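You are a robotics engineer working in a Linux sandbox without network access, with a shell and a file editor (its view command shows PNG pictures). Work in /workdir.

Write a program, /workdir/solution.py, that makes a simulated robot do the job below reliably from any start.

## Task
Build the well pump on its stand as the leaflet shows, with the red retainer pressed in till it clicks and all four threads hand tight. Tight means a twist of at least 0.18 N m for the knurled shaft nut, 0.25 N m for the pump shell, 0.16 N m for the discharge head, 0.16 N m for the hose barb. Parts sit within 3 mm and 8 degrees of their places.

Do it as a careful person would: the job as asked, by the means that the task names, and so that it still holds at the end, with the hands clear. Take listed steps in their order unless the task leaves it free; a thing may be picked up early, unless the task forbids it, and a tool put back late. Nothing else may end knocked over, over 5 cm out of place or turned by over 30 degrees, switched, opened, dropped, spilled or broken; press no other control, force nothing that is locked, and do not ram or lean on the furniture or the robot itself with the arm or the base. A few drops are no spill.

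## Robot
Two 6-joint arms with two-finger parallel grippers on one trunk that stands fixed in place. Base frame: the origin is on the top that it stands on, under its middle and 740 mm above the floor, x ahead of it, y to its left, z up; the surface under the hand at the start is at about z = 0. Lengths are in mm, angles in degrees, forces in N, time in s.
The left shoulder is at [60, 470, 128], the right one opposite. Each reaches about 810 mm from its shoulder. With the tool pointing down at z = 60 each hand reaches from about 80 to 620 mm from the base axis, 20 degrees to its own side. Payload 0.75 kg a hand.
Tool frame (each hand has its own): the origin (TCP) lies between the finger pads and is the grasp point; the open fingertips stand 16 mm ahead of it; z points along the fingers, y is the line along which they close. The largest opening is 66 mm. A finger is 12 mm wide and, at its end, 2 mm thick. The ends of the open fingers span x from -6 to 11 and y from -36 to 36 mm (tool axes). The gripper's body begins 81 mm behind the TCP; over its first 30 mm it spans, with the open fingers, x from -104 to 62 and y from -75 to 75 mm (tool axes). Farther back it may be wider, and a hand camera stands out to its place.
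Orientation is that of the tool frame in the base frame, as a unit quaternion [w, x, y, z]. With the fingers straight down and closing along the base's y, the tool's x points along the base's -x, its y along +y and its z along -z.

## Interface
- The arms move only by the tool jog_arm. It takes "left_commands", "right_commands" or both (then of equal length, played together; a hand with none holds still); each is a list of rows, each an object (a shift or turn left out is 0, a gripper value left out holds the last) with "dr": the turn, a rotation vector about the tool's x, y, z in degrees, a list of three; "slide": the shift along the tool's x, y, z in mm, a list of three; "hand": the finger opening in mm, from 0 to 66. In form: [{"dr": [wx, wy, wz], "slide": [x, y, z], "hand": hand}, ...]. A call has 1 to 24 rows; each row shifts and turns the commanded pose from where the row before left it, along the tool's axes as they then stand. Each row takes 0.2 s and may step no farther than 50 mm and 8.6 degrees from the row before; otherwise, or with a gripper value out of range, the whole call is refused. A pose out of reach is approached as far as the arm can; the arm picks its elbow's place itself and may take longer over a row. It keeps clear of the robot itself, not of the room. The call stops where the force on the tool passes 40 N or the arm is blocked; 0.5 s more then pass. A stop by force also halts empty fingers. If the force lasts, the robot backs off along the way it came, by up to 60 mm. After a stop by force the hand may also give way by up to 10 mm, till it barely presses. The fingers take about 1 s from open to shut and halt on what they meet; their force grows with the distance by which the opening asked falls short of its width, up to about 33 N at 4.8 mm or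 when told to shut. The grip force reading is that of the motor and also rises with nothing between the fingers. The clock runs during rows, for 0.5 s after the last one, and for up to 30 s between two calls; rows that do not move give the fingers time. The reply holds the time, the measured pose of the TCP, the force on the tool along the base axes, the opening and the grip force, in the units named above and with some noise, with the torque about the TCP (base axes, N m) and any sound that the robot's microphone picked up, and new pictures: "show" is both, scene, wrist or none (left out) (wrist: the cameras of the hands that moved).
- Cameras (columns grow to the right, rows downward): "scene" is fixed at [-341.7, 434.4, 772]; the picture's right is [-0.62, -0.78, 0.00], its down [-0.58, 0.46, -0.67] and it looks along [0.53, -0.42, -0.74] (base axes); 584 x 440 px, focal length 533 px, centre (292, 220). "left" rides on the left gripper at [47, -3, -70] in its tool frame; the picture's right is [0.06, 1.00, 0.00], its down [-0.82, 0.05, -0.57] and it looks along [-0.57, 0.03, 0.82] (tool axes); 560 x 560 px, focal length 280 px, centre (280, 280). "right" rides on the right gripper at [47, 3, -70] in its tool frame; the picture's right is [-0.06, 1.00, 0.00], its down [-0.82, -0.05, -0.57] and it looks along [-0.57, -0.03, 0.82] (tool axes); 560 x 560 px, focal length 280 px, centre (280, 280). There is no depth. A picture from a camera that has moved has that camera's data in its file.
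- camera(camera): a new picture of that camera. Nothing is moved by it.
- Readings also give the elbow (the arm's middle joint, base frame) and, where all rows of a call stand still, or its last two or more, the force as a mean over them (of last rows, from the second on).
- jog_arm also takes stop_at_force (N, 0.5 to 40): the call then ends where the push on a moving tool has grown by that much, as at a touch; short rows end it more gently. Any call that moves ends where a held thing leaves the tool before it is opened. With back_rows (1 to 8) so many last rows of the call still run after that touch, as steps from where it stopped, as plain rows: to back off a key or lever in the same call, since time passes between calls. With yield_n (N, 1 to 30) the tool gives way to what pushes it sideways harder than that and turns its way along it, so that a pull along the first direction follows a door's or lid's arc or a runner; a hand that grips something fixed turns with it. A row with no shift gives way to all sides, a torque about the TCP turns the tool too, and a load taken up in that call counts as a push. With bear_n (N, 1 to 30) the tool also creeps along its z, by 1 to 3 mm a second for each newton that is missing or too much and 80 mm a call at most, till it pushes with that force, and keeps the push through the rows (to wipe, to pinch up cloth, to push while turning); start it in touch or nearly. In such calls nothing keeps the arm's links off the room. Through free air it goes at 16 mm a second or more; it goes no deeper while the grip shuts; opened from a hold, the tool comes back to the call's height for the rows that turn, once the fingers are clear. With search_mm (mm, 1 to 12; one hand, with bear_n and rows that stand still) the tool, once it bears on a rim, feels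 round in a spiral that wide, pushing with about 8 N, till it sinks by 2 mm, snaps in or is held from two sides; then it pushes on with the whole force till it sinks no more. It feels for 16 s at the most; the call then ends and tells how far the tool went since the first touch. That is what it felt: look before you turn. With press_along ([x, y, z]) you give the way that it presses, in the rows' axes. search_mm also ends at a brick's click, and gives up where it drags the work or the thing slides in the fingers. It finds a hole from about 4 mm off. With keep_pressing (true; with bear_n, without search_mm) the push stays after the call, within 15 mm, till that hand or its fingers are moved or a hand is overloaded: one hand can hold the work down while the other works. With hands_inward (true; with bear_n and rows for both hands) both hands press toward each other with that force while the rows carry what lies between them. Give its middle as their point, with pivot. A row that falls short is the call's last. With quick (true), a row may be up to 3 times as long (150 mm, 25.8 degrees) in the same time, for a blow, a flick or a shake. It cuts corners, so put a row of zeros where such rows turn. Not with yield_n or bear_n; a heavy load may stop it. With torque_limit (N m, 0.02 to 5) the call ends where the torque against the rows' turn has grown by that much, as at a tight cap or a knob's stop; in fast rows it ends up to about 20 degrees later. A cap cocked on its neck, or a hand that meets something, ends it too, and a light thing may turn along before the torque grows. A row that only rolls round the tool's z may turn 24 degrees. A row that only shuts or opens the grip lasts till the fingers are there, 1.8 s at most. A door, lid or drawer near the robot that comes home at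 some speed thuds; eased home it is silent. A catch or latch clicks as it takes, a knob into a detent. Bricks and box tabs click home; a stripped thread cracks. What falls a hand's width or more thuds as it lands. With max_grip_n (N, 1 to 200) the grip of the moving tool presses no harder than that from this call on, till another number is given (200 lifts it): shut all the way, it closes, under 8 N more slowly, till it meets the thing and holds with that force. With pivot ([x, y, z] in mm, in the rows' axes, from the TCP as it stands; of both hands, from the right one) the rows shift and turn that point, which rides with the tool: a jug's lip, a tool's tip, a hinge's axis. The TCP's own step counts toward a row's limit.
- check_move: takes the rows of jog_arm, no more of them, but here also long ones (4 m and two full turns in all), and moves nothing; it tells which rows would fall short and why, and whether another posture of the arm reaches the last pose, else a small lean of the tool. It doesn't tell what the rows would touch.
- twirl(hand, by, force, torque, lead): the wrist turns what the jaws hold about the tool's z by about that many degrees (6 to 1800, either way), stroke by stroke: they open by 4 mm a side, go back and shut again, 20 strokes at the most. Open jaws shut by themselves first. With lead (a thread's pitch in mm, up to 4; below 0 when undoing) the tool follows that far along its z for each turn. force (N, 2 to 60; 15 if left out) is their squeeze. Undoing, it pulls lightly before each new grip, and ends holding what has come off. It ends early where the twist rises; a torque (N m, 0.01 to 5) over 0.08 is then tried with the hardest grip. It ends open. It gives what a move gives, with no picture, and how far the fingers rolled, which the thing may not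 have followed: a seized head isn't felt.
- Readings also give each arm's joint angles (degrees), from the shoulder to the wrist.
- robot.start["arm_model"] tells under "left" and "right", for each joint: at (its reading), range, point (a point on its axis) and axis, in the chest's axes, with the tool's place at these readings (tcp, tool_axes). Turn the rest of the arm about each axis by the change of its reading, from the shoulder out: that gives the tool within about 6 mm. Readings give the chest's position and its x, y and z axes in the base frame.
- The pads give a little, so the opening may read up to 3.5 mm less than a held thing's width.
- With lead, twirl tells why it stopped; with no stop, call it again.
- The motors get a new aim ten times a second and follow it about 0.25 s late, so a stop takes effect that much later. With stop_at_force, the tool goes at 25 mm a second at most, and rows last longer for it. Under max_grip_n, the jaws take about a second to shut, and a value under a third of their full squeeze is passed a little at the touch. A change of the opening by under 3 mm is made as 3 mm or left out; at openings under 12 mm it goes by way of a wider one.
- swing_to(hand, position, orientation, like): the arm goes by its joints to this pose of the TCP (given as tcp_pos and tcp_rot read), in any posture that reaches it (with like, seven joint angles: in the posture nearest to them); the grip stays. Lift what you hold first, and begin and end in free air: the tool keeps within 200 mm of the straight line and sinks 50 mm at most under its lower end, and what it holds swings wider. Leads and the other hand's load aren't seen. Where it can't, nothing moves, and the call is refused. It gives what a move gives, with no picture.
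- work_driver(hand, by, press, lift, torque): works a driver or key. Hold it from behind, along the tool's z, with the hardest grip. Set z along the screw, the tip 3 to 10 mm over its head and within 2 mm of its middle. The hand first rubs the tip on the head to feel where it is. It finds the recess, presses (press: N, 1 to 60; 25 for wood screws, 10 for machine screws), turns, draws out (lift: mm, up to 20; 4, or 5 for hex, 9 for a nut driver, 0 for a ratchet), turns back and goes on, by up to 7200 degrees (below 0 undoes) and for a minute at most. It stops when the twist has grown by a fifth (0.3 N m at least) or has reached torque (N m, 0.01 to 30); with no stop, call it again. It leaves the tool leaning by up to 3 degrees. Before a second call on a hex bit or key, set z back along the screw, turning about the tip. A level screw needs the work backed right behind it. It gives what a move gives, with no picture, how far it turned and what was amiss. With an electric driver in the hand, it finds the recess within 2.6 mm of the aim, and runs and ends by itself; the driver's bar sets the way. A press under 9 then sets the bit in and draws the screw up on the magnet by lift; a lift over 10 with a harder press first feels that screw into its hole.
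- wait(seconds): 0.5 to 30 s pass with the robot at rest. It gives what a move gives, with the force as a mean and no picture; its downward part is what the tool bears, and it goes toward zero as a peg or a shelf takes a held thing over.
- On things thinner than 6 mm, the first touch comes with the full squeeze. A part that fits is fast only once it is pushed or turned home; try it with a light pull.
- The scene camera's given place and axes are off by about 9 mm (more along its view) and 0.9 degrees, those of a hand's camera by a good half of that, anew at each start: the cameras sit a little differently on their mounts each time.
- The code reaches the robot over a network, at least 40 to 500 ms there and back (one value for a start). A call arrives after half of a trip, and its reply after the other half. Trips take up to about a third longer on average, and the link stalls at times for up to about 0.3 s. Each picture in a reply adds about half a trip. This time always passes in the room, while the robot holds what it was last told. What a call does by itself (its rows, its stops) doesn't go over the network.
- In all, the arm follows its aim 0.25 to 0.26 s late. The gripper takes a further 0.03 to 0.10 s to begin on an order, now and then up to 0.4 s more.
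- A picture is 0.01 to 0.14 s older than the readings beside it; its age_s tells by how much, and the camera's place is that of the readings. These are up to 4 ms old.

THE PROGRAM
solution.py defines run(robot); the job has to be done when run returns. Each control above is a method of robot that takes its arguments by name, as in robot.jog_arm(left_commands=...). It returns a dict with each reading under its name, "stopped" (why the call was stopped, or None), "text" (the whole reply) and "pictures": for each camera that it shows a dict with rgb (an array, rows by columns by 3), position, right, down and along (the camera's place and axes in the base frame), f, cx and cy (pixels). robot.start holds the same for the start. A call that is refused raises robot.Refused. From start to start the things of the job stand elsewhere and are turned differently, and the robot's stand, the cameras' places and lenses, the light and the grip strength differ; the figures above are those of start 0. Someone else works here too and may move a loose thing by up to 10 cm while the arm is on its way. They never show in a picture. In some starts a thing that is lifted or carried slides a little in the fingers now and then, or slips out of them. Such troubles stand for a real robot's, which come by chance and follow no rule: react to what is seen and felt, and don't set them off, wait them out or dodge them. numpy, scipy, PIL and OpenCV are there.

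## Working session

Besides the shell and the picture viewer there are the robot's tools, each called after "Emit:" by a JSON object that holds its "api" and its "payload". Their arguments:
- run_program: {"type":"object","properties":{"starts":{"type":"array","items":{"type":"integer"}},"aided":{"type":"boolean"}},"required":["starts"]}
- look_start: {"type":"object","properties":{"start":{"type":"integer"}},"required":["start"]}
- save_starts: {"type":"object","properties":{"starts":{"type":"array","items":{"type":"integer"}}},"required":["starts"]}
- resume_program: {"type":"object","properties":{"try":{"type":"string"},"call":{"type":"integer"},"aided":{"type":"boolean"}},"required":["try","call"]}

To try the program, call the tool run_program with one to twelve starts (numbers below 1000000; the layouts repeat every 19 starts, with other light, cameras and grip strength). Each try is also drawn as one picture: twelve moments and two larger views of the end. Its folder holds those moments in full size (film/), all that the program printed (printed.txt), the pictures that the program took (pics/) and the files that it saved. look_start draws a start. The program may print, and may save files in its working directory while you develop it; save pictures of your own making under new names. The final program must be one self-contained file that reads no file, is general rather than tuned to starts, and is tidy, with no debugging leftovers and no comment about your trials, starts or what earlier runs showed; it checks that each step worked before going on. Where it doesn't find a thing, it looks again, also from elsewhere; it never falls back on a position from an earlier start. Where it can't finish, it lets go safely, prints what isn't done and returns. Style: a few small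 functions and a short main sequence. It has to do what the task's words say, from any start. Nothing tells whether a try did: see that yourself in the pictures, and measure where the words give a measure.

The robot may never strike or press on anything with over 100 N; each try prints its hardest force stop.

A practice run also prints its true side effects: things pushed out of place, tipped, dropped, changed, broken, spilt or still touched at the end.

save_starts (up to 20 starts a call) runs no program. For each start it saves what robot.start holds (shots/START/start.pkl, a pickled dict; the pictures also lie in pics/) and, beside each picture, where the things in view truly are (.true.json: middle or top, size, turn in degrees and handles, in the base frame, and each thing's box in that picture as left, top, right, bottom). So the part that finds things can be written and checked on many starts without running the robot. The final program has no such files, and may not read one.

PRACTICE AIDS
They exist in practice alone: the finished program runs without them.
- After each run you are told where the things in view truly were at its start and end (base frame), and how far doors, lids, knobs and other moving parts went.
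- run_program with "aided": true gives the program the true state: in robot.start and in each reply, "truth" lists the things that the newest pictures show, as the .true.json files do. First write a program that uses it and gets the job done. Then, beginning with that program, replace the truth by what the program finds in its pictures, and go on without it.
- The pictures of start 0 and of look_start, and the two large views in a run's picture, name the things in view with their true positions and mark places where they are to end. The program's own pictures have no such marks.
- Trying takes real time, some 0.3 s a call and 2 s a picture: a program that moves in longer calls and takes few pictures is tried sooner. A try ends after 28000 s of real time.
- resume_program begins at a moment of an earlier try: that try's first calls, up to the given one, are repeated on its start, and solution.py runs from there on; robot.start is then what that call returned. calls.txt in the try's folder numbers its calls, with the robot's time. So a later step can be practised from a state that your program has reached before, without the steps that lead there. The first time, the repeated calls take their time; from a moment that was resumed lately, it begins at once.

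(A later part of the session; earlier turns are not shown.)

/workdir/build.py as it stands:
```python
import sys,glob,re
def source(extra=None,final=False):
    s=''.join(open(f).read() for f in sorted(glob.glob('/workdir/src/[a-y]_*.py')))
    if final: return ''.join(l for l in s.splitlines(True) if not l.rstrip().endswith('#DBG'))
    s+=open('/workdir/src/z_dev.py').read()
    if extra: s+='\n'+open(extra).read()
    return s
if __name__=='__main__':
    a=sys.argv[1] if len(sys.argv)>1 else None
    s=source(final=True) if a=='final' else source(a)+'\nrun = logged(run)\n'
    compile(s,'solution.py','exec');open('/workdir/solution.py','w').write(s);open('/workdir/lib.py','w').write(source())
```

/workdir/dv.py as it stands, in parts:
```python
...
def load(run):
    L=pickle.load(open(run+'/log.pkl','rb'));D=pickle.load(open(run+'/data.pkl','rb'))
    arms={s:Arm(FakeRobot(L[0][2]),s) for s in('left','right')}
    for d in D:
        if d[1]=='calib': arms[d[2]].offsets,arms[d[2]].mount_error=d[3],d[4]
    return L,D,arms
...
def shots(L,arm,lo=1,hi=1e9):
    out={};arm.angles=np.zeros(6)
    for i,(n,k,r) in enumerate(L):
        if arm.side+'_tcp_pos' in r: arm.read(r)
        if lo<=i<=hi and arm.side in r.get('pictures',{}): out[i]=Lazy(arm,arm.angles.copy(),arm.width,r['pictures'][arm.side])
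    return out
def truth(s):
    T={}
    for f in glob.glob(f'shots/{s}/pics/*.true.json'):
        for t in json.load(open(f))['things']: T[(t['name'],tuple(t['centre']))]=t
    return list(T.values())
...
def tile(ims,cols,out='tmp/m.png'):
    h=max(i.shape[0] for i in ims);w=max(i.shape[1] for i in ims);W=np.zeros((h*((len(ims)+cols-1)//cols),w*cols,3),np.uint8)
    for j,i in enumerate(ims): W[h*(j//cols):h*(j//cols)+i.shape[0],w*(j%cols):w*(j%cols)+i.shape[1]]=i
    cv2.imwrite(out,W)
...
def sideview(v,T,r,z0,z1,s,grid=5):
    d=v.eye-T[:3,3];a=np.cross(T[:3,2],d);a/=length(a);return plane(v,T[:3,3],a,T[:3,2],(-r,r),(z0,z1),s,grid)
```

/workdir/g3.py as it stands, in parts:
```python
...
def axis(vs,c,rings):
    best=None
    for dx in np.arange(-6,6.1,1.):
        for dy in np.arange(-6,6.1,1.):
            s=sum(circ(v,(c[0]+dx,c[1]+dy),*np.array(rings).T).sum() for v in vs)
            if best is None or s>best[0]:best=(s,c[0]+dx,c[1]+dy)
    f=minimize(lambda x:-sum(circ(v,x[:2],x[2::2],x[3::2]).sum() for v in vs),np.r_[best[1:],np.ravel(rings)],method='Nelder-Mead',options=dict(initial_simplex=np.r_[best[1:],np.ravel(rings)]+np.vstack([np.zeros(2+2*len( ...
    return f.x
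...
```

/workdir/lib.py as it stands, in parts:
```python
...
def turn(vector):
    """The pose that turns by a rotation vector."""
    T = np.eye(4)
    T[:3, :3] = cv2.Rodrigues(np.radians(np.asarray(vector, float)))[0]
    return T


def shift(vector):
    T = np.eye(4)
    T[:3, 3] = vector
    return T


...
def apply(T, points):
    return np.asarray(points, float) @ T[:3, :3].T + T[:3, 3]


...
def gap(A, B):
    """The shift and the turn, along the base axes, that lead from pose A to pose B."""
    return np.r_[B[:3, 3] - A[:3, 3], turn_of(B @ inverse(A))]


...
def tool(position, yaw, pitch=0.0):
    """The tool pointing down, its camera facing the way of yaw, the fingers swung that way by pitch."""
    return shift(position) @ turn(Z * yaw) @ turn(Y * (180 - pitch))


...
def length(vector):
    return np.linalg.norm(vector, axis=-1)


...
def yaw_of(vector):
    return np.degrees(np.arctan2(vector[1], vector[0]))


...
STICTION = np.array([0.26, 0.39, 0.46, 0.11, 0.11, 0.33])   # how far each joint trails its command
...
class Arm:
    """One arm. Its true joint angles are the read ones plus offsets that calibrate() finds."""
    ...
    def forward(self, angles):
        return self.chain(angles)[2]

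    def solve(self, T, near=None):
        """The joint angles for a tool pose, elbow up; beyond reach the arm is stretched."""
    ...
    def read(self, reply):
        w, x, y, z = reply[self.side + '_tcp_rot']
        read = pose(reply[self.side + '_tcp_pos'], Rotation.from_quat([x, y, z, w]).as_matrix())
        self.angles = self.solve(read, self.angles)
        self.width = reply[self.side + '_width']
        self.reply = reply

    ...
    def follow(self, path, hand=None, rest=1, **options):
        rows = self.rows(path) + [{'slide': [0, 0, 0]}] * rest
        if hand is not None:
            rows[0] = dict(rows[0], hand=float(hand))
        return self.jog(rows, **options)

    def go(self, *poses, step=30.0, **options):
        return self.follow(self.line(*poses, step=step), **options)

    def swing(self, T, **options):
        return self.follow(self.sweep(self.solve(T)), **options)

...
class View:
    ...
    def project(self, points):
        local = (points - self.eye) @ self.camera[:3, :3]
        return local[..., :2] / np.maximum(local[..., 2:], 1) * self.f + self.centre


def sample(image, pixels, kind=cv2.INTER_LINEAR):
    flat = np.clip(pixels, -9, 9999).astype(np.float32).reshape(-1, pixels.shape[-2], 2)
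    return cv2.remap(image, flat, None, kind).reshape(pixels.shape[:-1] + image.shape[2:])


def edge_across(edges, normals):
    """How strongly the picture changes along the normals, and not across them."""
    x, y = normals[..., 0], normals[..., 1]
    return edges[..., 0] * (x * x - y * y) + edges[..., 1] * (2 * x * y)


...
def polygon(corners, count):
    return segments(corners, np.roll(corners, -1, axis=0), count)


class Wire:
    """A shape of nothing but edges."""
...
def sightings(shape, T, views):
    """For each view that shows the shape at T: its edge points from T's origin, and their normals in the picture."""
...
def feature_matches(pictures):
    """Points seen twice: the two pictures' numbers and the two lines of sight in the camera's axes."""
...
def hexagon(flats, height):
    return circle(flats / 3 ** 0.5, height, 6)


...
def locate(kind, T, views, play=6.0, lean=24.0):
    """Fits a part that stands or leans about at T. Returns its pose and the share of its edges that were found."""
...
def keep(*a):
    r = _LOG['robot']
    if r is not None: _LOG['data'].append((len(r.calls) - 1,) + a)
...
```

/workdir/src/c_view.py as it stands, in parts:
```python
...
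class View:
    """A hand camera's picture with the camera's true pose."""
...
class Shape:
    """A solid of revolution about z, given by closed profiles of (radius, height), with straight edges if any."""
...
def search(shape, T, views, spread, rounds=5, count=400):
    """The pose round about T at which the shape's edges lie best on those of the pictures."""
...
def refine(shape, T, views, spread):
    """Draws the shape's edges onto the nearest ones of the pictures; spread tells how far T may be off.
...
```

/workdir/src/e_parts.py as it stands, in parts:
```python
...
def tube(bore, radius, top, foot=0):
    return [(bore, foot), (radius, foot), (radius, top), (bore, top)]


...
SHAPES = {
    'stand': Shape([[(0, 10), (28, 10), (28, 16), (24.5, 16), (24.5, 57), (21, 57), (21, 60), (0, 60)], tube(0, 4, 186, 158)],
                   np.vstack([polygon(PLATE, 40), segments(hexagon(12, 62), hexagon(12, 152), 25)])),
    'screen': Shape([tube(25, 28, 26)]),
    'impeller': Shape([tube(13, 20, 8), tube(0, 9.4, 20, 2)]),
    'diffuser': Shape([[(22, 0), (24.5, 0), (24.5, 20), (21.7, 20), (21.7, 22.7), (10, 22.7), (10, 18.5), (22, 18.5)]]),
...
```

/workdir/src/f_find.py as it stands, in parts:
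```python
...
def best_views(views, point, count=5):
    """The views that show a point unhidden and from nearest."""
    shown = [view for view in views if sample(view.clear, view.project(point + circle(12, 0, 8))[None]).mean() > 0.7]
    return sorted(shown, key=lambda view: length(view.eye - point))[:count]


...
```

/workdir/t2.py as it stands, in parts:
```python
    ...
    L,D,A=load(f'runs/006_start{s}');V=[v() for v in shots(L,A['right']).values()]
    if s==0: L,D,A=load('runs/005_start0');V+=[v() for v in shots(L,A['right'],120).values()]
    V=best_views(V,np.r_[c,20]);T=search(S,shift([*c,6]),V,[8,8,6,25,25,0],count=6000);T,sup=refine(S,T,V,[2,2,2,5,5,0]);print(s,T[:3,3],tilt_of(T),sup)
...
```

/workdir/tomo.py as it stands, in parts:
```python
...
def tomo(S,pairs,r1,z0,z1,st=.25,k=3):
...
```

View /workdir/tmp/m.png

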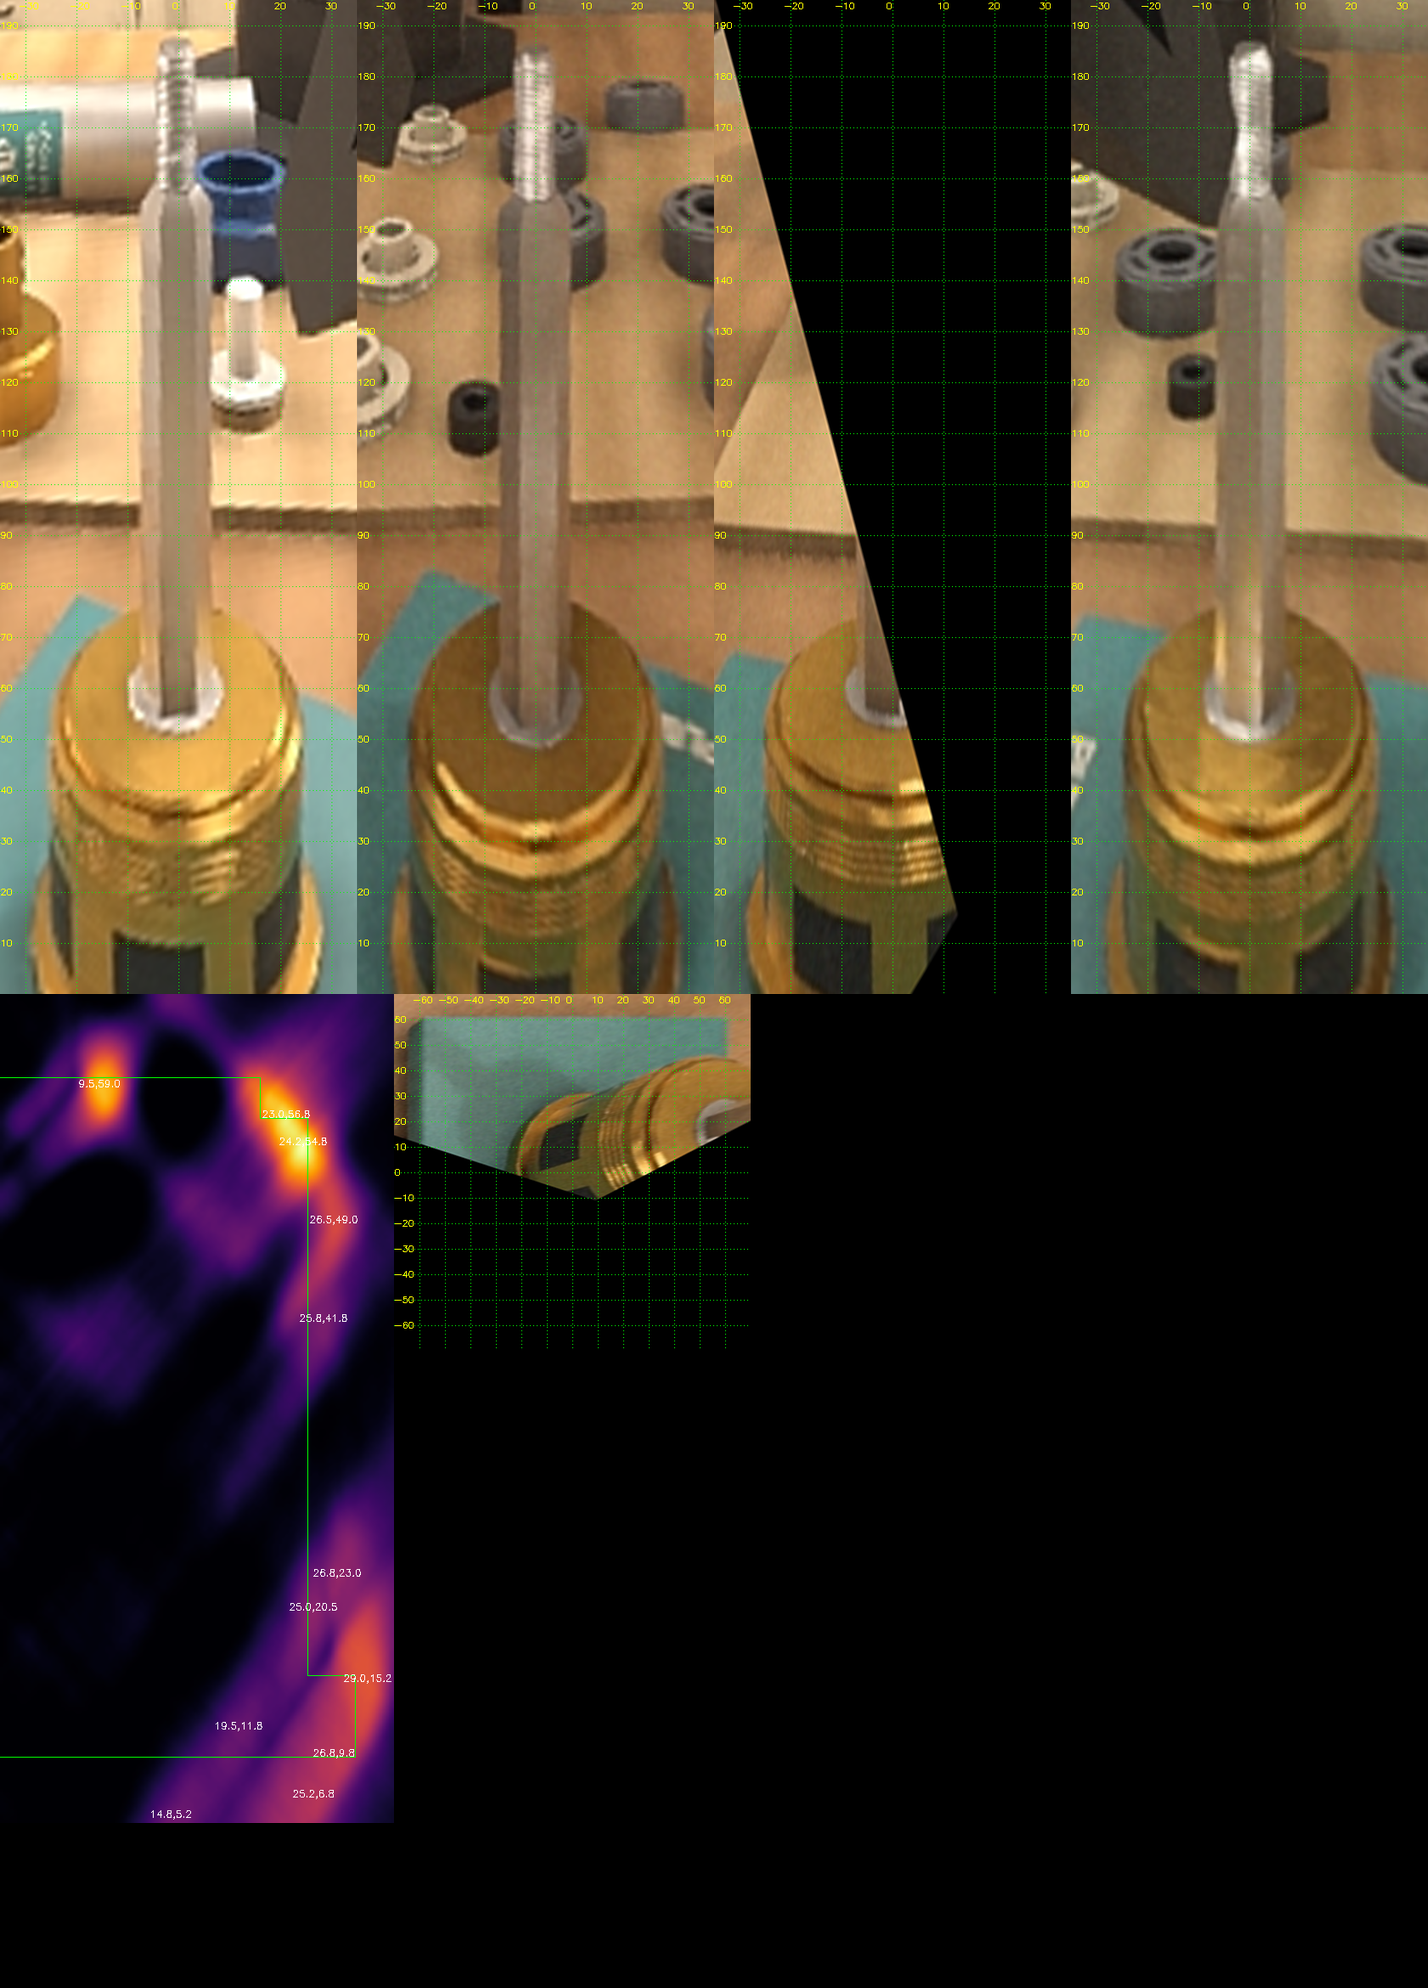

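```bash
cd /workdir && cat > jt.py <<'E'
from dv import *
def track(run,side):
    """true commanded joints (from rows) and measured joints per call"""
    L,D,A=load(run);a=A[side];a.angles=np.zeros(6);a.read(L[0][2]);C=a.forward(a.angles);qc=a.angles;out=[]
    for i,(n,k,r) in enumerate(L):
        if n=='jog_arm' and side+'_commands' in k:
            for row in k[side+'_commands']: C=C@shift(row.get('slide',[0,0,0]))@turn(row.get('dr',[0,0,0]))
            a.read(r);qc=a.solve(C,qc)
            if r['stopped'] or 'out of reach' in r['text']: C=a.forward(a.angles);qc=a.angles
            out.append((i,qc,a.angles,len(k[side+'_commands'])))
        elif n in('twirl',) and k['hand']==side: a.read(r);C=a.forward(a.angles);qc=a.angles
    return a,out
if __name__=='__main__':
  for s in (0,6):
    a,o=track(f'runs/006_start{s}','left')
    for (i,c,m,n),(_,c0,m0,_) in list(zip(o[1:],o))[9:25]:
        print(i,n,'dcmd',np.clip(c-c0,-9,9),'dmeas',np.clip(m-m0,-9,9),'meas-cmd',m-c)
E
python jt.py
```

```text
34 11 dcmd [ 9.    9.   -9.   -1.18  9.   -9.  ] dmeas [ 8.6   9.   -9.   -1.41  9.   -9.  ] meas-cmd [-0.56 -0.32  0.83  0.65 -0.4  -0.02]
35 6 dcmd [-9.    5.79 -6.02  9.   -9.   -9.  ] dmeas [-9.    6.38 -6.8   9.   -9.   -9.  ] meas-cmd [-0.16  0.27  0.05  0.55  0.46 -0.09]
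36 2 dcmd [-0.01  0.01  1.17  0.43  0.47 -0.16] dmeas [ 0.02  0.09  0.72  0.5  -0.04  0.03] meas-cmd [-0.12  0.35 -0.4   0.61 -0.05  0.09]
37 2 dcmd [ 0.02 -1.06 -0.01 -0.34 -0.49 -0.14] dmeas [-0.05 -0.1   0.02  0.04 -0.15 -0.53] meas-cmd [-0.19  1.3  -0.36  0.99  0.29 -0.3 ]
38 2 dcmd [ 0.   -0.21 -0.   -0.05 -0.16  0.96] dmeas [ 0.04 -0.28  0.02 -0.34 -0.16  0.7 ] meas-cmd [-0.16  1.23 -0.34  0.7   0.29 -0.56]
39 2 dcmd [-0.    0.   -0.    0.44 -0.06 -0.98] dmeas [-0.08 -0.03  0.08  0.32 -0.05 -0.49] meas-cmd [-0.24  1.21 -0.26  0.58  0.3  -0.07]
40 4 dcmd [ 6.56 -0.22  0.3  -6.88 -2.22  9.  ] dmeas [ 6.29 -0.11 -0.02 -6.5  -2.02  9.  ] meas-cmd [-0.52  1.32 -0.58  0.95  0.5  -0.57]
41 2 dcmd [-0.65 -0.   -0.01 -0.41  0.38  0.05] dmeas [-0.09 -0.13  0.12 -0.81 -0.02  0.59] meas-cmd [ 0.05  1.19 -0.45  0.55  0.1  -0.03]
42 2 dcmd [-0.    0.   -0.    0.54  0.   -1.12] dmeas [-0.07 -0.03  0.08  0.85  0.24 -1.24] meas-cmd [-0.02  1.16 -0.37  0.87  0.34 -0.15]
43 2 dcmd [ 0.   -0.    0.   -0.62 -0.57  1.31] dmeas [-0.06 -0.01 -0.02 -1.01 -0.39  1.23] meas-cmd [-0.08  1.15 -0.39  0.48  0.51 -0.23]
44 2 dcmd [ 0.    0.   -0.    0.95  0.28 -1.37] dmeas [ 0.01 -0.25  0.18  1.13 -0.17 -1.23] meas-cmd [-0.07  0.9  -0.21  0.66  0.07 -0.09]
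45 4 dcmd [ 6.33  2.72 -2.93 -7.27  1.42  9.  ] dmeas [ 5.91  1.89 -2.46 -7.05  1.42  9.  ] meas-cmd [-0.49  0.06  0.25  0.87  0.07 -0.53]
46 2 dcmd [-0.01  0.17  1.11 -0.18  0.26 -0.72] dmeas [ 0.15  0.14  0.45 -0.52  0.21  0.07] meas-cmd [-0.32  0.03 -0.4   0.54  0.02  0.27]
47 2 dcmd [ 0.   -0.    0.   -0.   -0.43  0.84] dmeas [-0.03 -0.02  0.11  0.12 -0.31 -0.19] meas-cmd [-0.36  0.01 -0.29  0.66  0.14 -0.76]
48 2 dcmd [-0.    0.   -0.   -0.05  0.    0.31] dmeas [ 0.02  0.04  0.24 -0.1  -0.23  0.72] meas-cmd [-0.33  0.05 -0.05  0.61 -0.1  -0.34]
49 2 dcmd [ 0.02 -0.98 -1.15 -0.    0.32 -1.08] dmeas [-0.01  0.07 -0.71  0.06  0.69 -0.76] meas-cmd [-0.36  1.1   0.39  0.67  0.28 -0.02]
33 11 dcmd [ 9.    9.   -9.   -1.58  9.   -9.  ] dmeas [ 8.41  9.   -9.   -1.74  9.   -9.  ] meas-cmd [-0.8  -0.33  1.1   0.73 -0.54  0.14]
34 6 dcmd [-9.    6.26 -6.4   9.   -9.   -9.  ] dmeas [-9.    6.75 -6.7   9.   -9.   -9.  ] meas-cmd [-0.48  0.16  0.8   0.51  0.2  -0.4 ]
35 2 dcmd [ 0.    0.   -0.    0.58  0.38  0.79] dmeas [-0.03 -0.03 -0.    0.7   0.1   0.25] meas-cmd [-0.5   0.14  0.79  0.63 -0.08 -0.94]
36 2 dcmd [ 0.    0.   -0.   -0.29  0.06 -0.82] dmeas [-0.04  0.03 -0.06 -0.1   0.02 -0.39] meas-cmd [-0.54  0.16  0.74  0.82 -0.12 -0.5 ]
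37 2 dcmd [-0.    0.   -0.    0.33  0.11  0.81] dmeas [ 0.06  0.07 -0.27  0.07  0.44  0.82] meas-cmd [-0.49  0.23  0.47  0.56  0.21 -0.5 ]
38 2 dcmd [-0.01  0.01  1.13 -0.3  -0.46 -1.24] dmeas [-0.05 -0.06  0.49 -0.16 -0.36 -0.7 ] meas-cmd [-0.53  0.16 -0.16  0.7   0.32  0.03]
39 4 dcmd [ 6.6  -1.29  0.57 -6.61 -2.75  9.  ] dmeas [ 6.73 -0.64  0.69 -6.47 -2.8   9.  ] meas-cmd [-0.39  0.81 -0.04  0.84  0.27 -0.59]
40 2 dcmd [-0.86 -0.   -0.01 -0.81 -0.17  0.58] dmeas [-0.19 -0.    0.   -0.92 -0.1   0.79] meas-cmd [ 0.27  0.81 -0.03  0.72  0.33 -0.38]
41 2 dcmd [-0.23 -0.   -0.    0.53 -0.08 -1.06] dmeas [-0.49 -0.01  0.01  0.48 -0.35 -0.67] meas-cmd [ 0.01  0.8  -0.02  0.67  0.07  0.02]
42 2 dcmd [ 0.    0.   -0.    0.37  0.48 -0.25] dmeas [ 0.04 -0.06  0.09  0.07  0.46 -0.29] meas-cmd [ 0.05  0.74  0.06  0.37  0.06 -0.02]
43 2 dcmd [ 0.   -0.    0.    0.21 -0.54  0.78] dmeas [-0.06  0.04 -0.05  0.32 -0.25  0.57] meas-cmd [-0.01  0.79  0.01  0.48  0.34 -0.24]
44 4 dcmd [ 6.44  2.52 -2.99 -7.08  1.73  9.  ] dmeas [ 5.93  1.78 -2.79 -6.92  1.85  9.  ] meas-cmd [-0.52  0.05  0.21  0.64  0.47 -0.68]
45 2 dcmd [-0.01  0.22  1.17  0.29  0.15  0.43] dmeas [-0.01  0.03  0.61  0.53 -0.24  0.29] meas-cmd [-0.52 -0.13 -0.35  0.88  0.08 -0.81]
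46 2 dcmd [ 0.   -0.    0.   -0.68 -0.26  0.11] dmeas [ 0.11 -0.01  0.1  -0.88 -0.01  0.65] meas-cmd [-0.41 -0.15 -0.24  0.69  0.32 -0.27]
47 2 dcmd [-0.    0.   -0.    0.41 -0.14 -0.98] dmeas [-0.01  0.16  0.    0.39 -0.05 -0.55] meas-cmd [-0.42  0.02 -0.24  0.67  0.41  0.16]
48 2 dcmd [ 0.01 -0.95  0.   -0.4  -0.09  0.86] dmeas [ 0.01 -0.07  0.02 -0.05 -0.12 -0.06] meas-cmd [-0.42  0.9  -0.22  1.02  0.38 -0.76]
```

```bash
cd /workdir && cat > e2.py <<'E'
def run(robot):
    rng = np.random.default_rng(1)
    arms = [Arm(robot, 'left'), Arm(robot, 'right')]
    for arm in arms:
        arm.go(shift([-20, 0, 25]) @ arm.pose, tool([200, 260 * arm.sign, 250], 0, 0))
    STICTION[3:] = 0
    for arm in arms:
        arm.swing(tool([170, 0, 240], -75 * arm.sign, 20))
        for k in range(4):
            r = robot.wait(seconds=0.5); arm.read(r); keep('still', arm.side, arm.angles, arm.pose)
        q0 = arm.angles
        for n in (1, 3, 8):
            for k in range(14):
                before = arm.angles; P = arm.pose
                d = np.r_[0, 0, 0, rng.uniform(-.6, .6, 2), 0]
                arm.follow(list(np.linspace(before, before + d, n + 1)[1:]), rest=1)
                keep('step', arm.side, n, d, arm.angles - before, gap(arm.forward(before + d), arm.pose))
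        for step in (25, 8, 3):
            for k in range(5):
                T = tool([170 + rng.uniform(-10, 10), rng.uniform(-10, 10), 215], -75 * arm.sign + rng.uniform(-20, 20), 20)
                arm.swing(shift(30 * Z) @ T); arm.go(shift(6 * Z) @ T, step=step); a = arm.pose
                arm.go(shift(-6 * Z) @ a, step=step / 3); keep('down', arm.side, step, gap(shift(6 * Z) @ T, a), gap(shift(-6 * Z) @ a, arm.pose))
        arm.swing(tool([200, 260 * arm.sign, 250], -30 * arm.sign, 0))
E
python build.py e2.py
```

```text
(no output)
```

Emit:
{"api": "run_program", "payload": {"starts": [0,6]}}

```text
start 0: the program ran to its end; ended at 285 s after 188 calls; force stops 0; side effects: none; picture: runs/007_start0/film.png
truly, at the start (base frame, mm): pump stand middle [195.0, -36.0, 93.0], turned -82.0 degrees; impeller middle [95.0, 284.0, 18.0], turned 66.0 degrees; diffuser middle [243.0, 352.0, 17.0], turned 162.0 degrees; impeller middle [97.0, 215.0, 18.0], turned -90.0 degrees; diffuser middle [247.0, 215.0, 19.0], turned -90.0 degrees; impeller middle [114.0, 119.0, 18.0], turned 12.0 degrees; diffuser middle [247.0, 133.0, 19.0], turned -90.0 degrees; impeller middle [29.0, 321.0, 18.0], turned -173.0 degrees; diffuser middle [173.0, 297.0, 19.0], turned -90.0 degrees; impeller middle [23.0, 215.0, 18.0], turned -90.0 degrees; diffuser middle [173.0, 215.0, 19.0], turned -90.0 degrees; inlet screen middle [61.0, -181.0, 21.0], turned -61.0 degrees; bearing sleeve middle [173.0, 160.0, 14.0], turned 19.0 degrees; valve poppet middle [129.0, -181.0, 29.0], turned -89.0 degrees; knurled shaft nut middle [-12.0, 127.0, 14.0], turned 169.0 degrees; pump shell middle [220.0, -269.0, 86.0], turned -89.0 degrees
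truly, at the end (base frame, mm): pump stand middle [195.0, -36.0, 93.0], turned -82.0 degrees; impeller middle [95.0, 284.0, 18.0], turned 66.0 degrees; diffuser middle [243.0, 352.0, 17.0], turned 162.0 degrees; impeller middle [97.0, 215.0, 18.0], turned -90.0 degrees; diffuser middle [247.0, 215.0, 19.0], turned -90.0 degrees; impeller middle [114.0, 119.0, 18.0], turned 12.0 degrees; diffuser middle [247.0, 133.0, 19.0], turned -90.0 degrees; impeller middle [29.0, 321.0, 18.0], turned -173.0 degrees; diffuser middle [173.0, 297.0, 19.0], turned -90.0 degrees; impeller middle [23.0, 215.0, 18.0], turned -90.0 degrees; diffuser middle [173.0, 215.0, 19.0], turned -90.0 degrees; inlet screen middle [61.0, -181.0, 21.0], turned -61.0 degrees; bearing sleeve middle [173.0, 160.0, 14.0], turned 19.0 degrees; valve poppet middle [129.0, -181.0, 29.0], turned -89.0 degrees; knurled shaft nut middle [-12.0, 127.0, 14.0], turned 169.0 degrees; pump shell middle [220.0, -269.0, 86.0], turned -89.0 degrees

start 6: the program ran to its end; ended at 348 s after 188 calls; force stops 0; side effects: none; picture: runs/007_start6/film.png
truly, at the start (base frame, mm): pump stand middle [200.0, -13.0, 93.0], turned -83.0 degrees; impeller middle [97.0, 297.0, 18.0], turned -90.0 degrees; diffuser middle [232.0, 326.0, 19.0], turned 70.0 degrees; impeller middle [97.0, 215.0, 18.0], turned -90.0 degrees; diffuser middle [247.0, 215.0, 19.0], turned -90.0 degrees; impeller middle [85.0, 126.0, 18.0], turned -179.0 degrees; diffuser middle [247.0, 133.0, 19.0], turned -90.0 degrees; impeller middle [37.0, 326.0, 18.0], turned 162.0 degrees; diffuser middle [155.0, 298.0, 19.0], turned -90.0 degrees; impeller middle [23.0, 215.0, 18.0], turned -90.0 degrees; diffuser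 middle [173.0, 215.0, 19.0], turned -90.0 degrees; inlet screen middle [1.0, -155.0, 19.0], turned -160.0 degrees; bearing sleeve middle [187.0, 144.0, 14.0], turned -20.0 degrees; valve poppet middle [135.0, -180.0, 29.0], turned -90.0 degrees; knurled shaft nut middle [23.0, 133.0, 14.0], turned -90.0 degrees; pump shell middle [201.0, -329.0, 34.0], turned -166.0 degrees
truly, at the end (base frame, mm): pump stand middle [200.0, -13.0, 93.0], turned -83.0 degrees; impeller middle [97.0, 297.0, 18.0], turned -90.0 degrees; diffuser middle [232.0, 326.0, 19.0], turned 70.0 degrees; impeller middle [97.0, 215.0, 18.0], turned -90.0 degrees; diffuser middle [247.0, 215.0, 19.0], turned -90.0 degrees; impeller middle [85.0, 126.0, 18.0], turned -179.0 degrees; diffuser middle [247.0, 133.0, 19.0], turned -90.0 degrees; impeller middle [37.0, 326.0, 18.0], turned 162.0 degrees; diffuser middle [155.0, 298.0, 19.0], turned -90.0 degrees; impeller middle [23.0, 215.0, 18.0], turned -90.0 degrees; diffuser middle [173.0, 215.0, 19.0], turned -90.0 degrees; inlet screen middle [1.0, -155.0, 19.0], turned -160.0 degrees; bearing sleeve middle [187.0, 144.0, 14.0], turned -20.0 degrees; valve poppet middle [135.0, -180.0, 29.0], turned -90.0 degrees; knurled shaft nut middle [23.0, 133.0, 14.0], turned -90.0 degrees; pump shell middle [201.0, -329.0, 34.0], turned -166.0 degrees
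```

```bash
cd /workdir && cat > t1.py <<'E'
from dv import *
for s in (0,6):
  D=pickle.load(open(f'runs/007_start{s}/data.pkl','rb'))
  for side in('left','right'):
    st=[d for d in D if d[1]=='still' and d[2]==side];print(s,side,'still sd',np.std([d[3] for d in st],0),np.std([d[4][:3,3] for d in st],0))
    for n in(1,3,8):
        E=[d for d in D if d[1]=='step' and d[2]==side and d[3]==n];c=np.array([d[4][3:5] for d in E]);m=np.array([d[5][3:5] for d in E]);g=np.array([d[6] for d in E])
        print('  n',n,'gain',(c*m).sum(0)/(c*c).sum(0),'lag',np.mean((c-m)*np.sign(c),0),'rms',np.sqrt((g**2).mean(0)))
    for n in(25,8,3):
        E=[d for d in D if d[1]=='down' and d[2]==side and d[3]==n];a=np.array([d[4] for d in E]);b=np.array([d[5] for d in E])
        print('  down',n,a.mean(0)[:3],a.std(0)[:3],'| then',b.mean(0)[:3],b.std(0)[:3])
E
python t1.py
```

```text
0 left still sd [0.04 0.02 0.05 0.05 0.07 0.09] [0.12 0.16 0.08]
  n 1 gain [0.66 0.25] lag [0.13 0.25] rms [0.71 1.11 0.51 0.37 0.21 0.07]
  n 3 gain [0.47 0.3 ] lag [0.12 0.26] rms [0.71 0.91 0.57 0.31 0.23 0.07]
  n 8 gain [0.4 1. ] lag [0.17 0.01] rms [1.08 1.   0.42 0.26 0.33 0.06]
  down 25 [ 0.52  1.01 -0.74] [0.79 0.52 0.22] | then [ 0.26 -0.32  0.52] [0.33 0.07 0.79]
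  down 8 [-0.31  0.4  -1.96] [0.42 0.61 1.8 ] | then [0.14 0.16 0.24] [0.33 0.27 0.56]
  down 3 [-0.24  0.34  0.16] [0.55 0.92 0.28] | then [ 0.02 -0.04 -0.2 ] [0.41 0.54 1.07]
0 right still sd [0.01 0.03 0.06 0.01 0.03 0.03] [0.09 0.12 0.15]
  n 1 gain [0.51 0.8 ] lag [0.13 0.12] rms [0.73 0.93 0.47 0.31 0.23 0.08]
  n 3 gain [0.61 0.73] lag [0.12 0.08] rms [0.71 0.6  0.33 0.19 0.2  0.05]
  n 8 gain [0.38 0.39] lag [0.13 0.18] rms [0.81 1.   0.45 0.3  0.22 0.06]
  down 25 [-0.52 -0.    0.6 ] [0.75 0.8  1.04] | then [0.06 0.12 0.7 ] [0.29 0.3  0.86]
  down 8 [ 0.38 -0.05  0.32] [0.84 0.86 2.15] | then [ 0.   -0.18  0.34] [0.33 0.21 1.15]
  down 3 [-0.41 -0.16  0.82] [0.58 0.49 1.57] | then [-0.24 -0.12  0.64] [0.2  0.34 0.77]
6 left still sd [0.01 0.03 0.06 0.   0.03 0.01] [0.05 0.15 0.11]
  n 1 gain [0.3  0.78] lag [0.2 0.1] rms [0.9  0.69 0.38 0.23 0.26 0.1 ]
  n 3 gain [0.35 0.7 ] lag [0.15 0.09] rms [0.76 0.84 0.34 0.25 0.24 0.04]
  n 8 gain [0.4  0.98] lag [0.19 0.03] rms [0.98 0.71 0.39 0.23 0.28 0.05]
  down 25 [ 0.38  0.59 -0.28] [0.86 0.31 0.82] | then [ 0.16 -0.02  0.24] [0.21 0.46 0.97]
  down 8 [-0.27  0.14 -0.54] [1.41 0.56 1.7 ] | then [0.12 0.42 0.12] [0.37 0.55 0.89]
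  down 3 [ 0.58 -0.12 -0.5 ] [0.94 1.44 2.41] | then [-0.16 -0.06  0.36] [0.59 0.51 1.27]
6 right still sd [0.02 0.04 0.1  0.02 0.09 0.08] [0.11 0.23 0.35]
  n 1 gain [0.54 0.5 ] lag [0.15 0.22] rms [0.74 1.27 0.55 0.4  0.23 0.08]
  n 3 gain [0.46 0.15] lag [0.17 0.26] rms [0.92 0.9  0.54 0.3  0.28 0.07]
  n 8 gain [0.18 0.54] lag [0.2  0.17] rms [0.74 0.72 0.6  0.23 0.26 0.07]
  down 25 [-0.58 -0.82 -0.1 ] [1.7  0.55 0.83] | then [-0.26 -0.14 -0.14] [0.29 0.54 1.17]
  down 8 [ 0.16  0.01 -1.06] [1.24 1.33 3.05] | then [-0.26  0.    0.08] [0.26 0.42 1.08]
  down 3 [-1.35 -0.24  0.06] [2.01 0.77 2.08] | then [-0.66 -0.1   0.38] [0.34 0.37 0.84]
```

```bash
cd /workdir
cat > t3.py <<'E'
from tomo import *
pairs=[];ims=[];S=Shape([tube(0,47,40)])
def tri(a,S_):
    f,s,ra,rb=feature_matches([p for _,_,p in S_]);C=np.array([View(a,*x).camera for x in S_])
    A=np.einsum('nij,nj->ni',C[f,:3,:3],ra);B=np.einsum('nij,nj->ni',C[s,:3,:3],rb);A/=length(A)[:,None];B/=length(B)[:,None];d=C[s,:3,3]-C[f,:3,3];n=np.cross(A,B)
    t=(np.cross(d,B)*n).sum(1)/(n*n).sum(1);ok=(abs((d*n).sum(1))/length(n)<1.5)&(length(n)>.1)&(t>0)
    return (C[f,:3,3]+t[:,None]*A)[ok]
for s in (0,1,4,6,11,12,14,18):
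  t=[t for t in truth(s) if t['name']=='pump stand'][0];P=[]
  L,D,A=load(f'runs/006_start{s}')
  for side in A:
    a=A[side];sh=list(shots(L,a).values());V=[v() for v in sh];T=shift([*t['centre'][:2],0])@turn(Z*t['yaw'])
    T=search(SHAPES['stand'],T,V,[16,10,3,0,0,3],count=3000);T,sup=refine(SHAPES['stand'],T,V,[2,2,2,0,0,2])
    a.offsets=a.offsets+[yaw_of(t['centre']-a.shoulder)-yaw_of(T[:3,3]-a.shoulder),0,0,0,0,0];V=[v() for v in sh]
    pairs+=[(shift([0,0,T[2,3]]),v) for v in best_views(V,np.array([0,0,30]),3)];P.append(tri(a,[x.a[1:] for x in sh]))
    if s==0: ims.append(sideview(pairs[-3][1],np.eye(4),80,-30,260,2,20))
  P=np.vstack(P);P=P[(P[:,0]>240)&(P[:,0]<600)&(P[:,2]>10)&(P[:,2]<400)&(abs(P[:,1])<400)]
  rng=np.random.default_rng(0);Q=P[rng.integers(len(P),size=(300,3))];n=np.cross(Q[:,1]-Q[:,0],Q[:,2]-Q[:,0]);n/=length(n)[:,None]+1e-9
  inl=abs(P@n.T-(Q[:,0]*n).sum(1))<4;inl[:,length(n)<.5]=False;I=P[inl[:,inl.sum(0).argmax()]];c=np.linalg.lstsq(np.c_[np.ones(len(I)),I[:,1:]],I[:,0],rcond=None)[0]
  print(s,len(P),len(I),'x=',c,'y',np.percentile(I[:,1],[0,1,99,100]),'z',np.percentile(I[:,2],[1,99]))
im,pk=tomo(S,pairs,60,-3,70,st=.5);print(pk);tile(ims+[im],3)
E
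python t3.py
```

```text
0 703 560 x= [335.51  -0.23   0.59] y [-265.72 -250.6   131.27  141.83] z [ 11.94 218.23]
1 705 581 x= [338.16  -0.16   0.58] y [-276.63 -265.03  123.67  130.41] z [ 12.43 209.2 ]
4 945 805 x= [318.13  -0.12   0.57] y [-300.62 -279.82   88.06   95.38] z [ 13.32 201.76]
6 757 632 x= [352.92   0.08   0.57] y [-255.56 -242.86  154.42  173.58] z [ 13.73 204.83]
11 1134 926 x= [340.77   0.1    0.59] y [-151.7  -148.8   242.99  266.03] z [ 11.99 195.31]
12 1721 1468 x= [324.52  -0.06   0.58] y [-255.53 -238.82  141.01  158.66] z [ 13.04 218.21]
14 1219 928 x= [281.39   0.04   0.56] y [-284.11 -265.6   120.88  132.38] z [ 12.54 201.29]
18 983 852 x= [292.22   0.04   0.57] y [-283.49 -273.6   106.26  126.64] z [ 11.8  231.31]
[(np.float64(46.0), np.float64(51.5), np.float64(0.35)), (np.float64(50.5), np.float64(2.5), np.float64(0.31)), (np.float64(50.5), np.float64(46.5), np.float64(0.29)), (np.float64(37.5), np.float64(41.5), np.float64(0.25)), (np.float64(32.0), np.float64(63.5), np.float64(0.23)), (np.float64(31.0), np.float64(35.0), np.float64(0.2)), (np.float64(26.0), np.float64(50.5), np.float64(0.16)), (np.float64(40.0), np.float64(66.5), np.float64(0.14)), (np.float64(3.5), np.float64(6.5), np.float64(0.13)), (np.float64(18.0), np.float64(23.0), np.float64(0.13)), (np.float64(20.5), np.float64(21.0), np.float64(0.13)), (np.float64(19.5), np.float64(43.5), np.float64(0.13))]
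```

View /workdir/tmp/m.png

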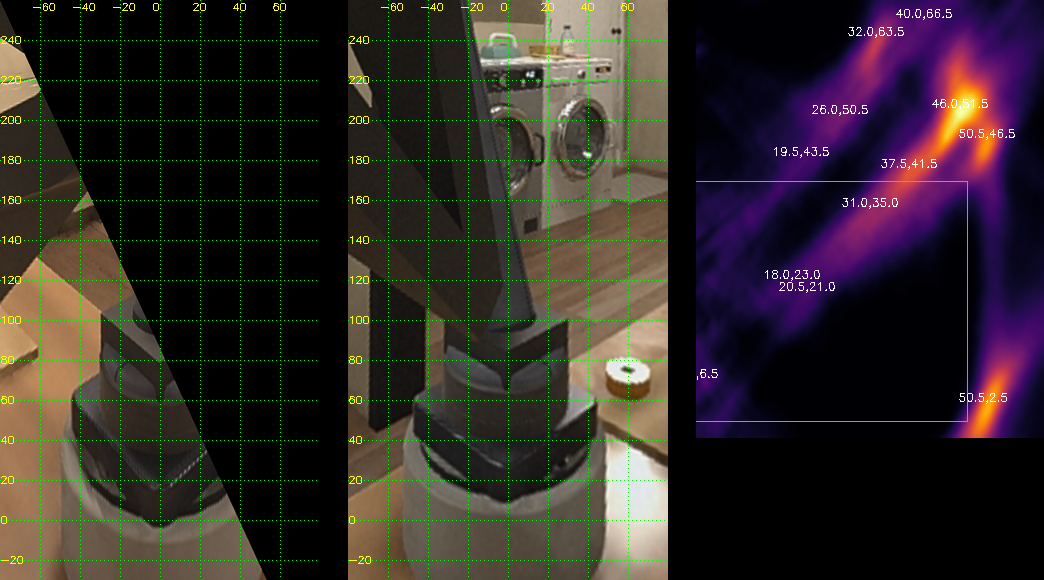

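```bash
cd /workdir && python - <<'E'
import pickle
S=pickle.load(open('shots/0/start.pkl','rb'));print(S['arm_model']['left']['range'],S['arm_model']['right']['range'])
L=pickle.load(open('runs/007_start0/log.pkl','rb'));print(L[20][2]['text']);print([k for k in L[20][2]])
E
cat > t1.py <<'E'
from tomo import *
L,D,A=load('runs/005_start0');V={k:v() for k,v in shots(L,A['left'],120).items()}
S=SHAPES['impeller'];vs=[V[138],V[139]];ims=[]
for c in((116.9,120.5),(45,149)):
  T,sup=locate('impeller',shift([*c,9]),vs)
  best=[]
  for af in np.arange(11.5,13.6,.25):
    for a in range(0,60,1):
        W=Wire(polygon(apply(turn(Z*a),hexagon(af,20)),8));best.append((np.mean([np.mean(edge_across(sample(v.edges,v.project(p+T[:3,3])[None],cv2.INTER_CUBIC),n)) for v,p,n in sightings(W,T,vs)]),af,a))
  print(T[:3,3],sup,sorted(best)[-4:])
E
python t1.py
```

```text
[[-175.0, 175.0], [-104.0, 70.0], [0.0, 0.0], [2.0, 178.0], [-175.0, 175.0], [-105.0, 126.0], [-175.0, 175.0]] [[-175.0, 175.0], [-104.0, 70.0], [0.0, 0.0], [2.0, 178.0], [-175.0, 175.0], [-105.0, 126.0], [-175.0, 175.0]]
time: 24.7
left_tcp_pos: [166.3, 0.0, 240.3]
left_tcp_rot: [0.132, 0.602, 0.78, -0.104]
left_contact_force: [0.5, 1.4, -0.7]
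left_ft_torque: [-0.05, 0.03, 0.0]
left_width: 66.1
left_grip_force: 0.0
left_joint angles: [77.5, 11.1, 0.0, 75.5, -0.5, 74.1, 2.1]
left_elbow: [85.0, 356.9, 411.0]
right_tcp_pos: [199.5, -260.4, 248.9]
right_tcp_rot: [-0.002, -0.002, 1.0, -0.003]
right_contact_force: [-0.1, 1.2, 0.1]
right_ft_torque: [0.02, -0.04, -0.01]
right_width: 66.1
right_grip_force: 0.0
right_joint angles: [56.3, -19.9, 0.0, 106.4, 0.0, 93.9, 56.0]
right_elbow: [34.0, -508.0, 430.1]
left joints allow a turn about the tool's z of: [170.0, -170.0]
chest position: [-0.1, -0.3, 128.0]
chest axes: [[1.0, 0.0, 0.0], [0.0, 1.0, 0.0], [0.0, 0.0, 1.0]]
['stopped', 'text', 'time', 'left_tcp_pos', 'left_tcp_rot', 'left_contact_force', 'left_ft_torque', 'left_width', 'left_grip_force', 'left_joint angles', 'left_elbow', 'right_tcp_pos', 'right_tcp_rot', 'right_contact_force', 'right_ft_torque', 'right_width', 'right_grip_force', 'right_joint angles', 'right_elbow', "left joints allow a turn about the tool's z of", 'chest position', 'chest axes', 'pictures']
[117.28 119.92   9.17] 0.6810589019035067 [(np.float64(0.2755340324714219), np.float64(12.0), 44), (np.float64(0.2766168301730809), np.float64(12.0), 41), (np.float64(0.27739730564840687), np.float64(12.0), 43), (np.float64(0.2776967050895582), np.float64(12.0), 42)]
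[ 45.31 148.59   9.67] 0.632991888686194 [(np.float64(0.3105109487761781), np.float64(11.75), 54), (np.float64(0.31246535557105887), np.float64(11.75), 51), (np.float64(0.313173366012349), np.float64(11.75), 53), (np.float64(0.3135915021653878), np.float64(11.75), 52)]
```

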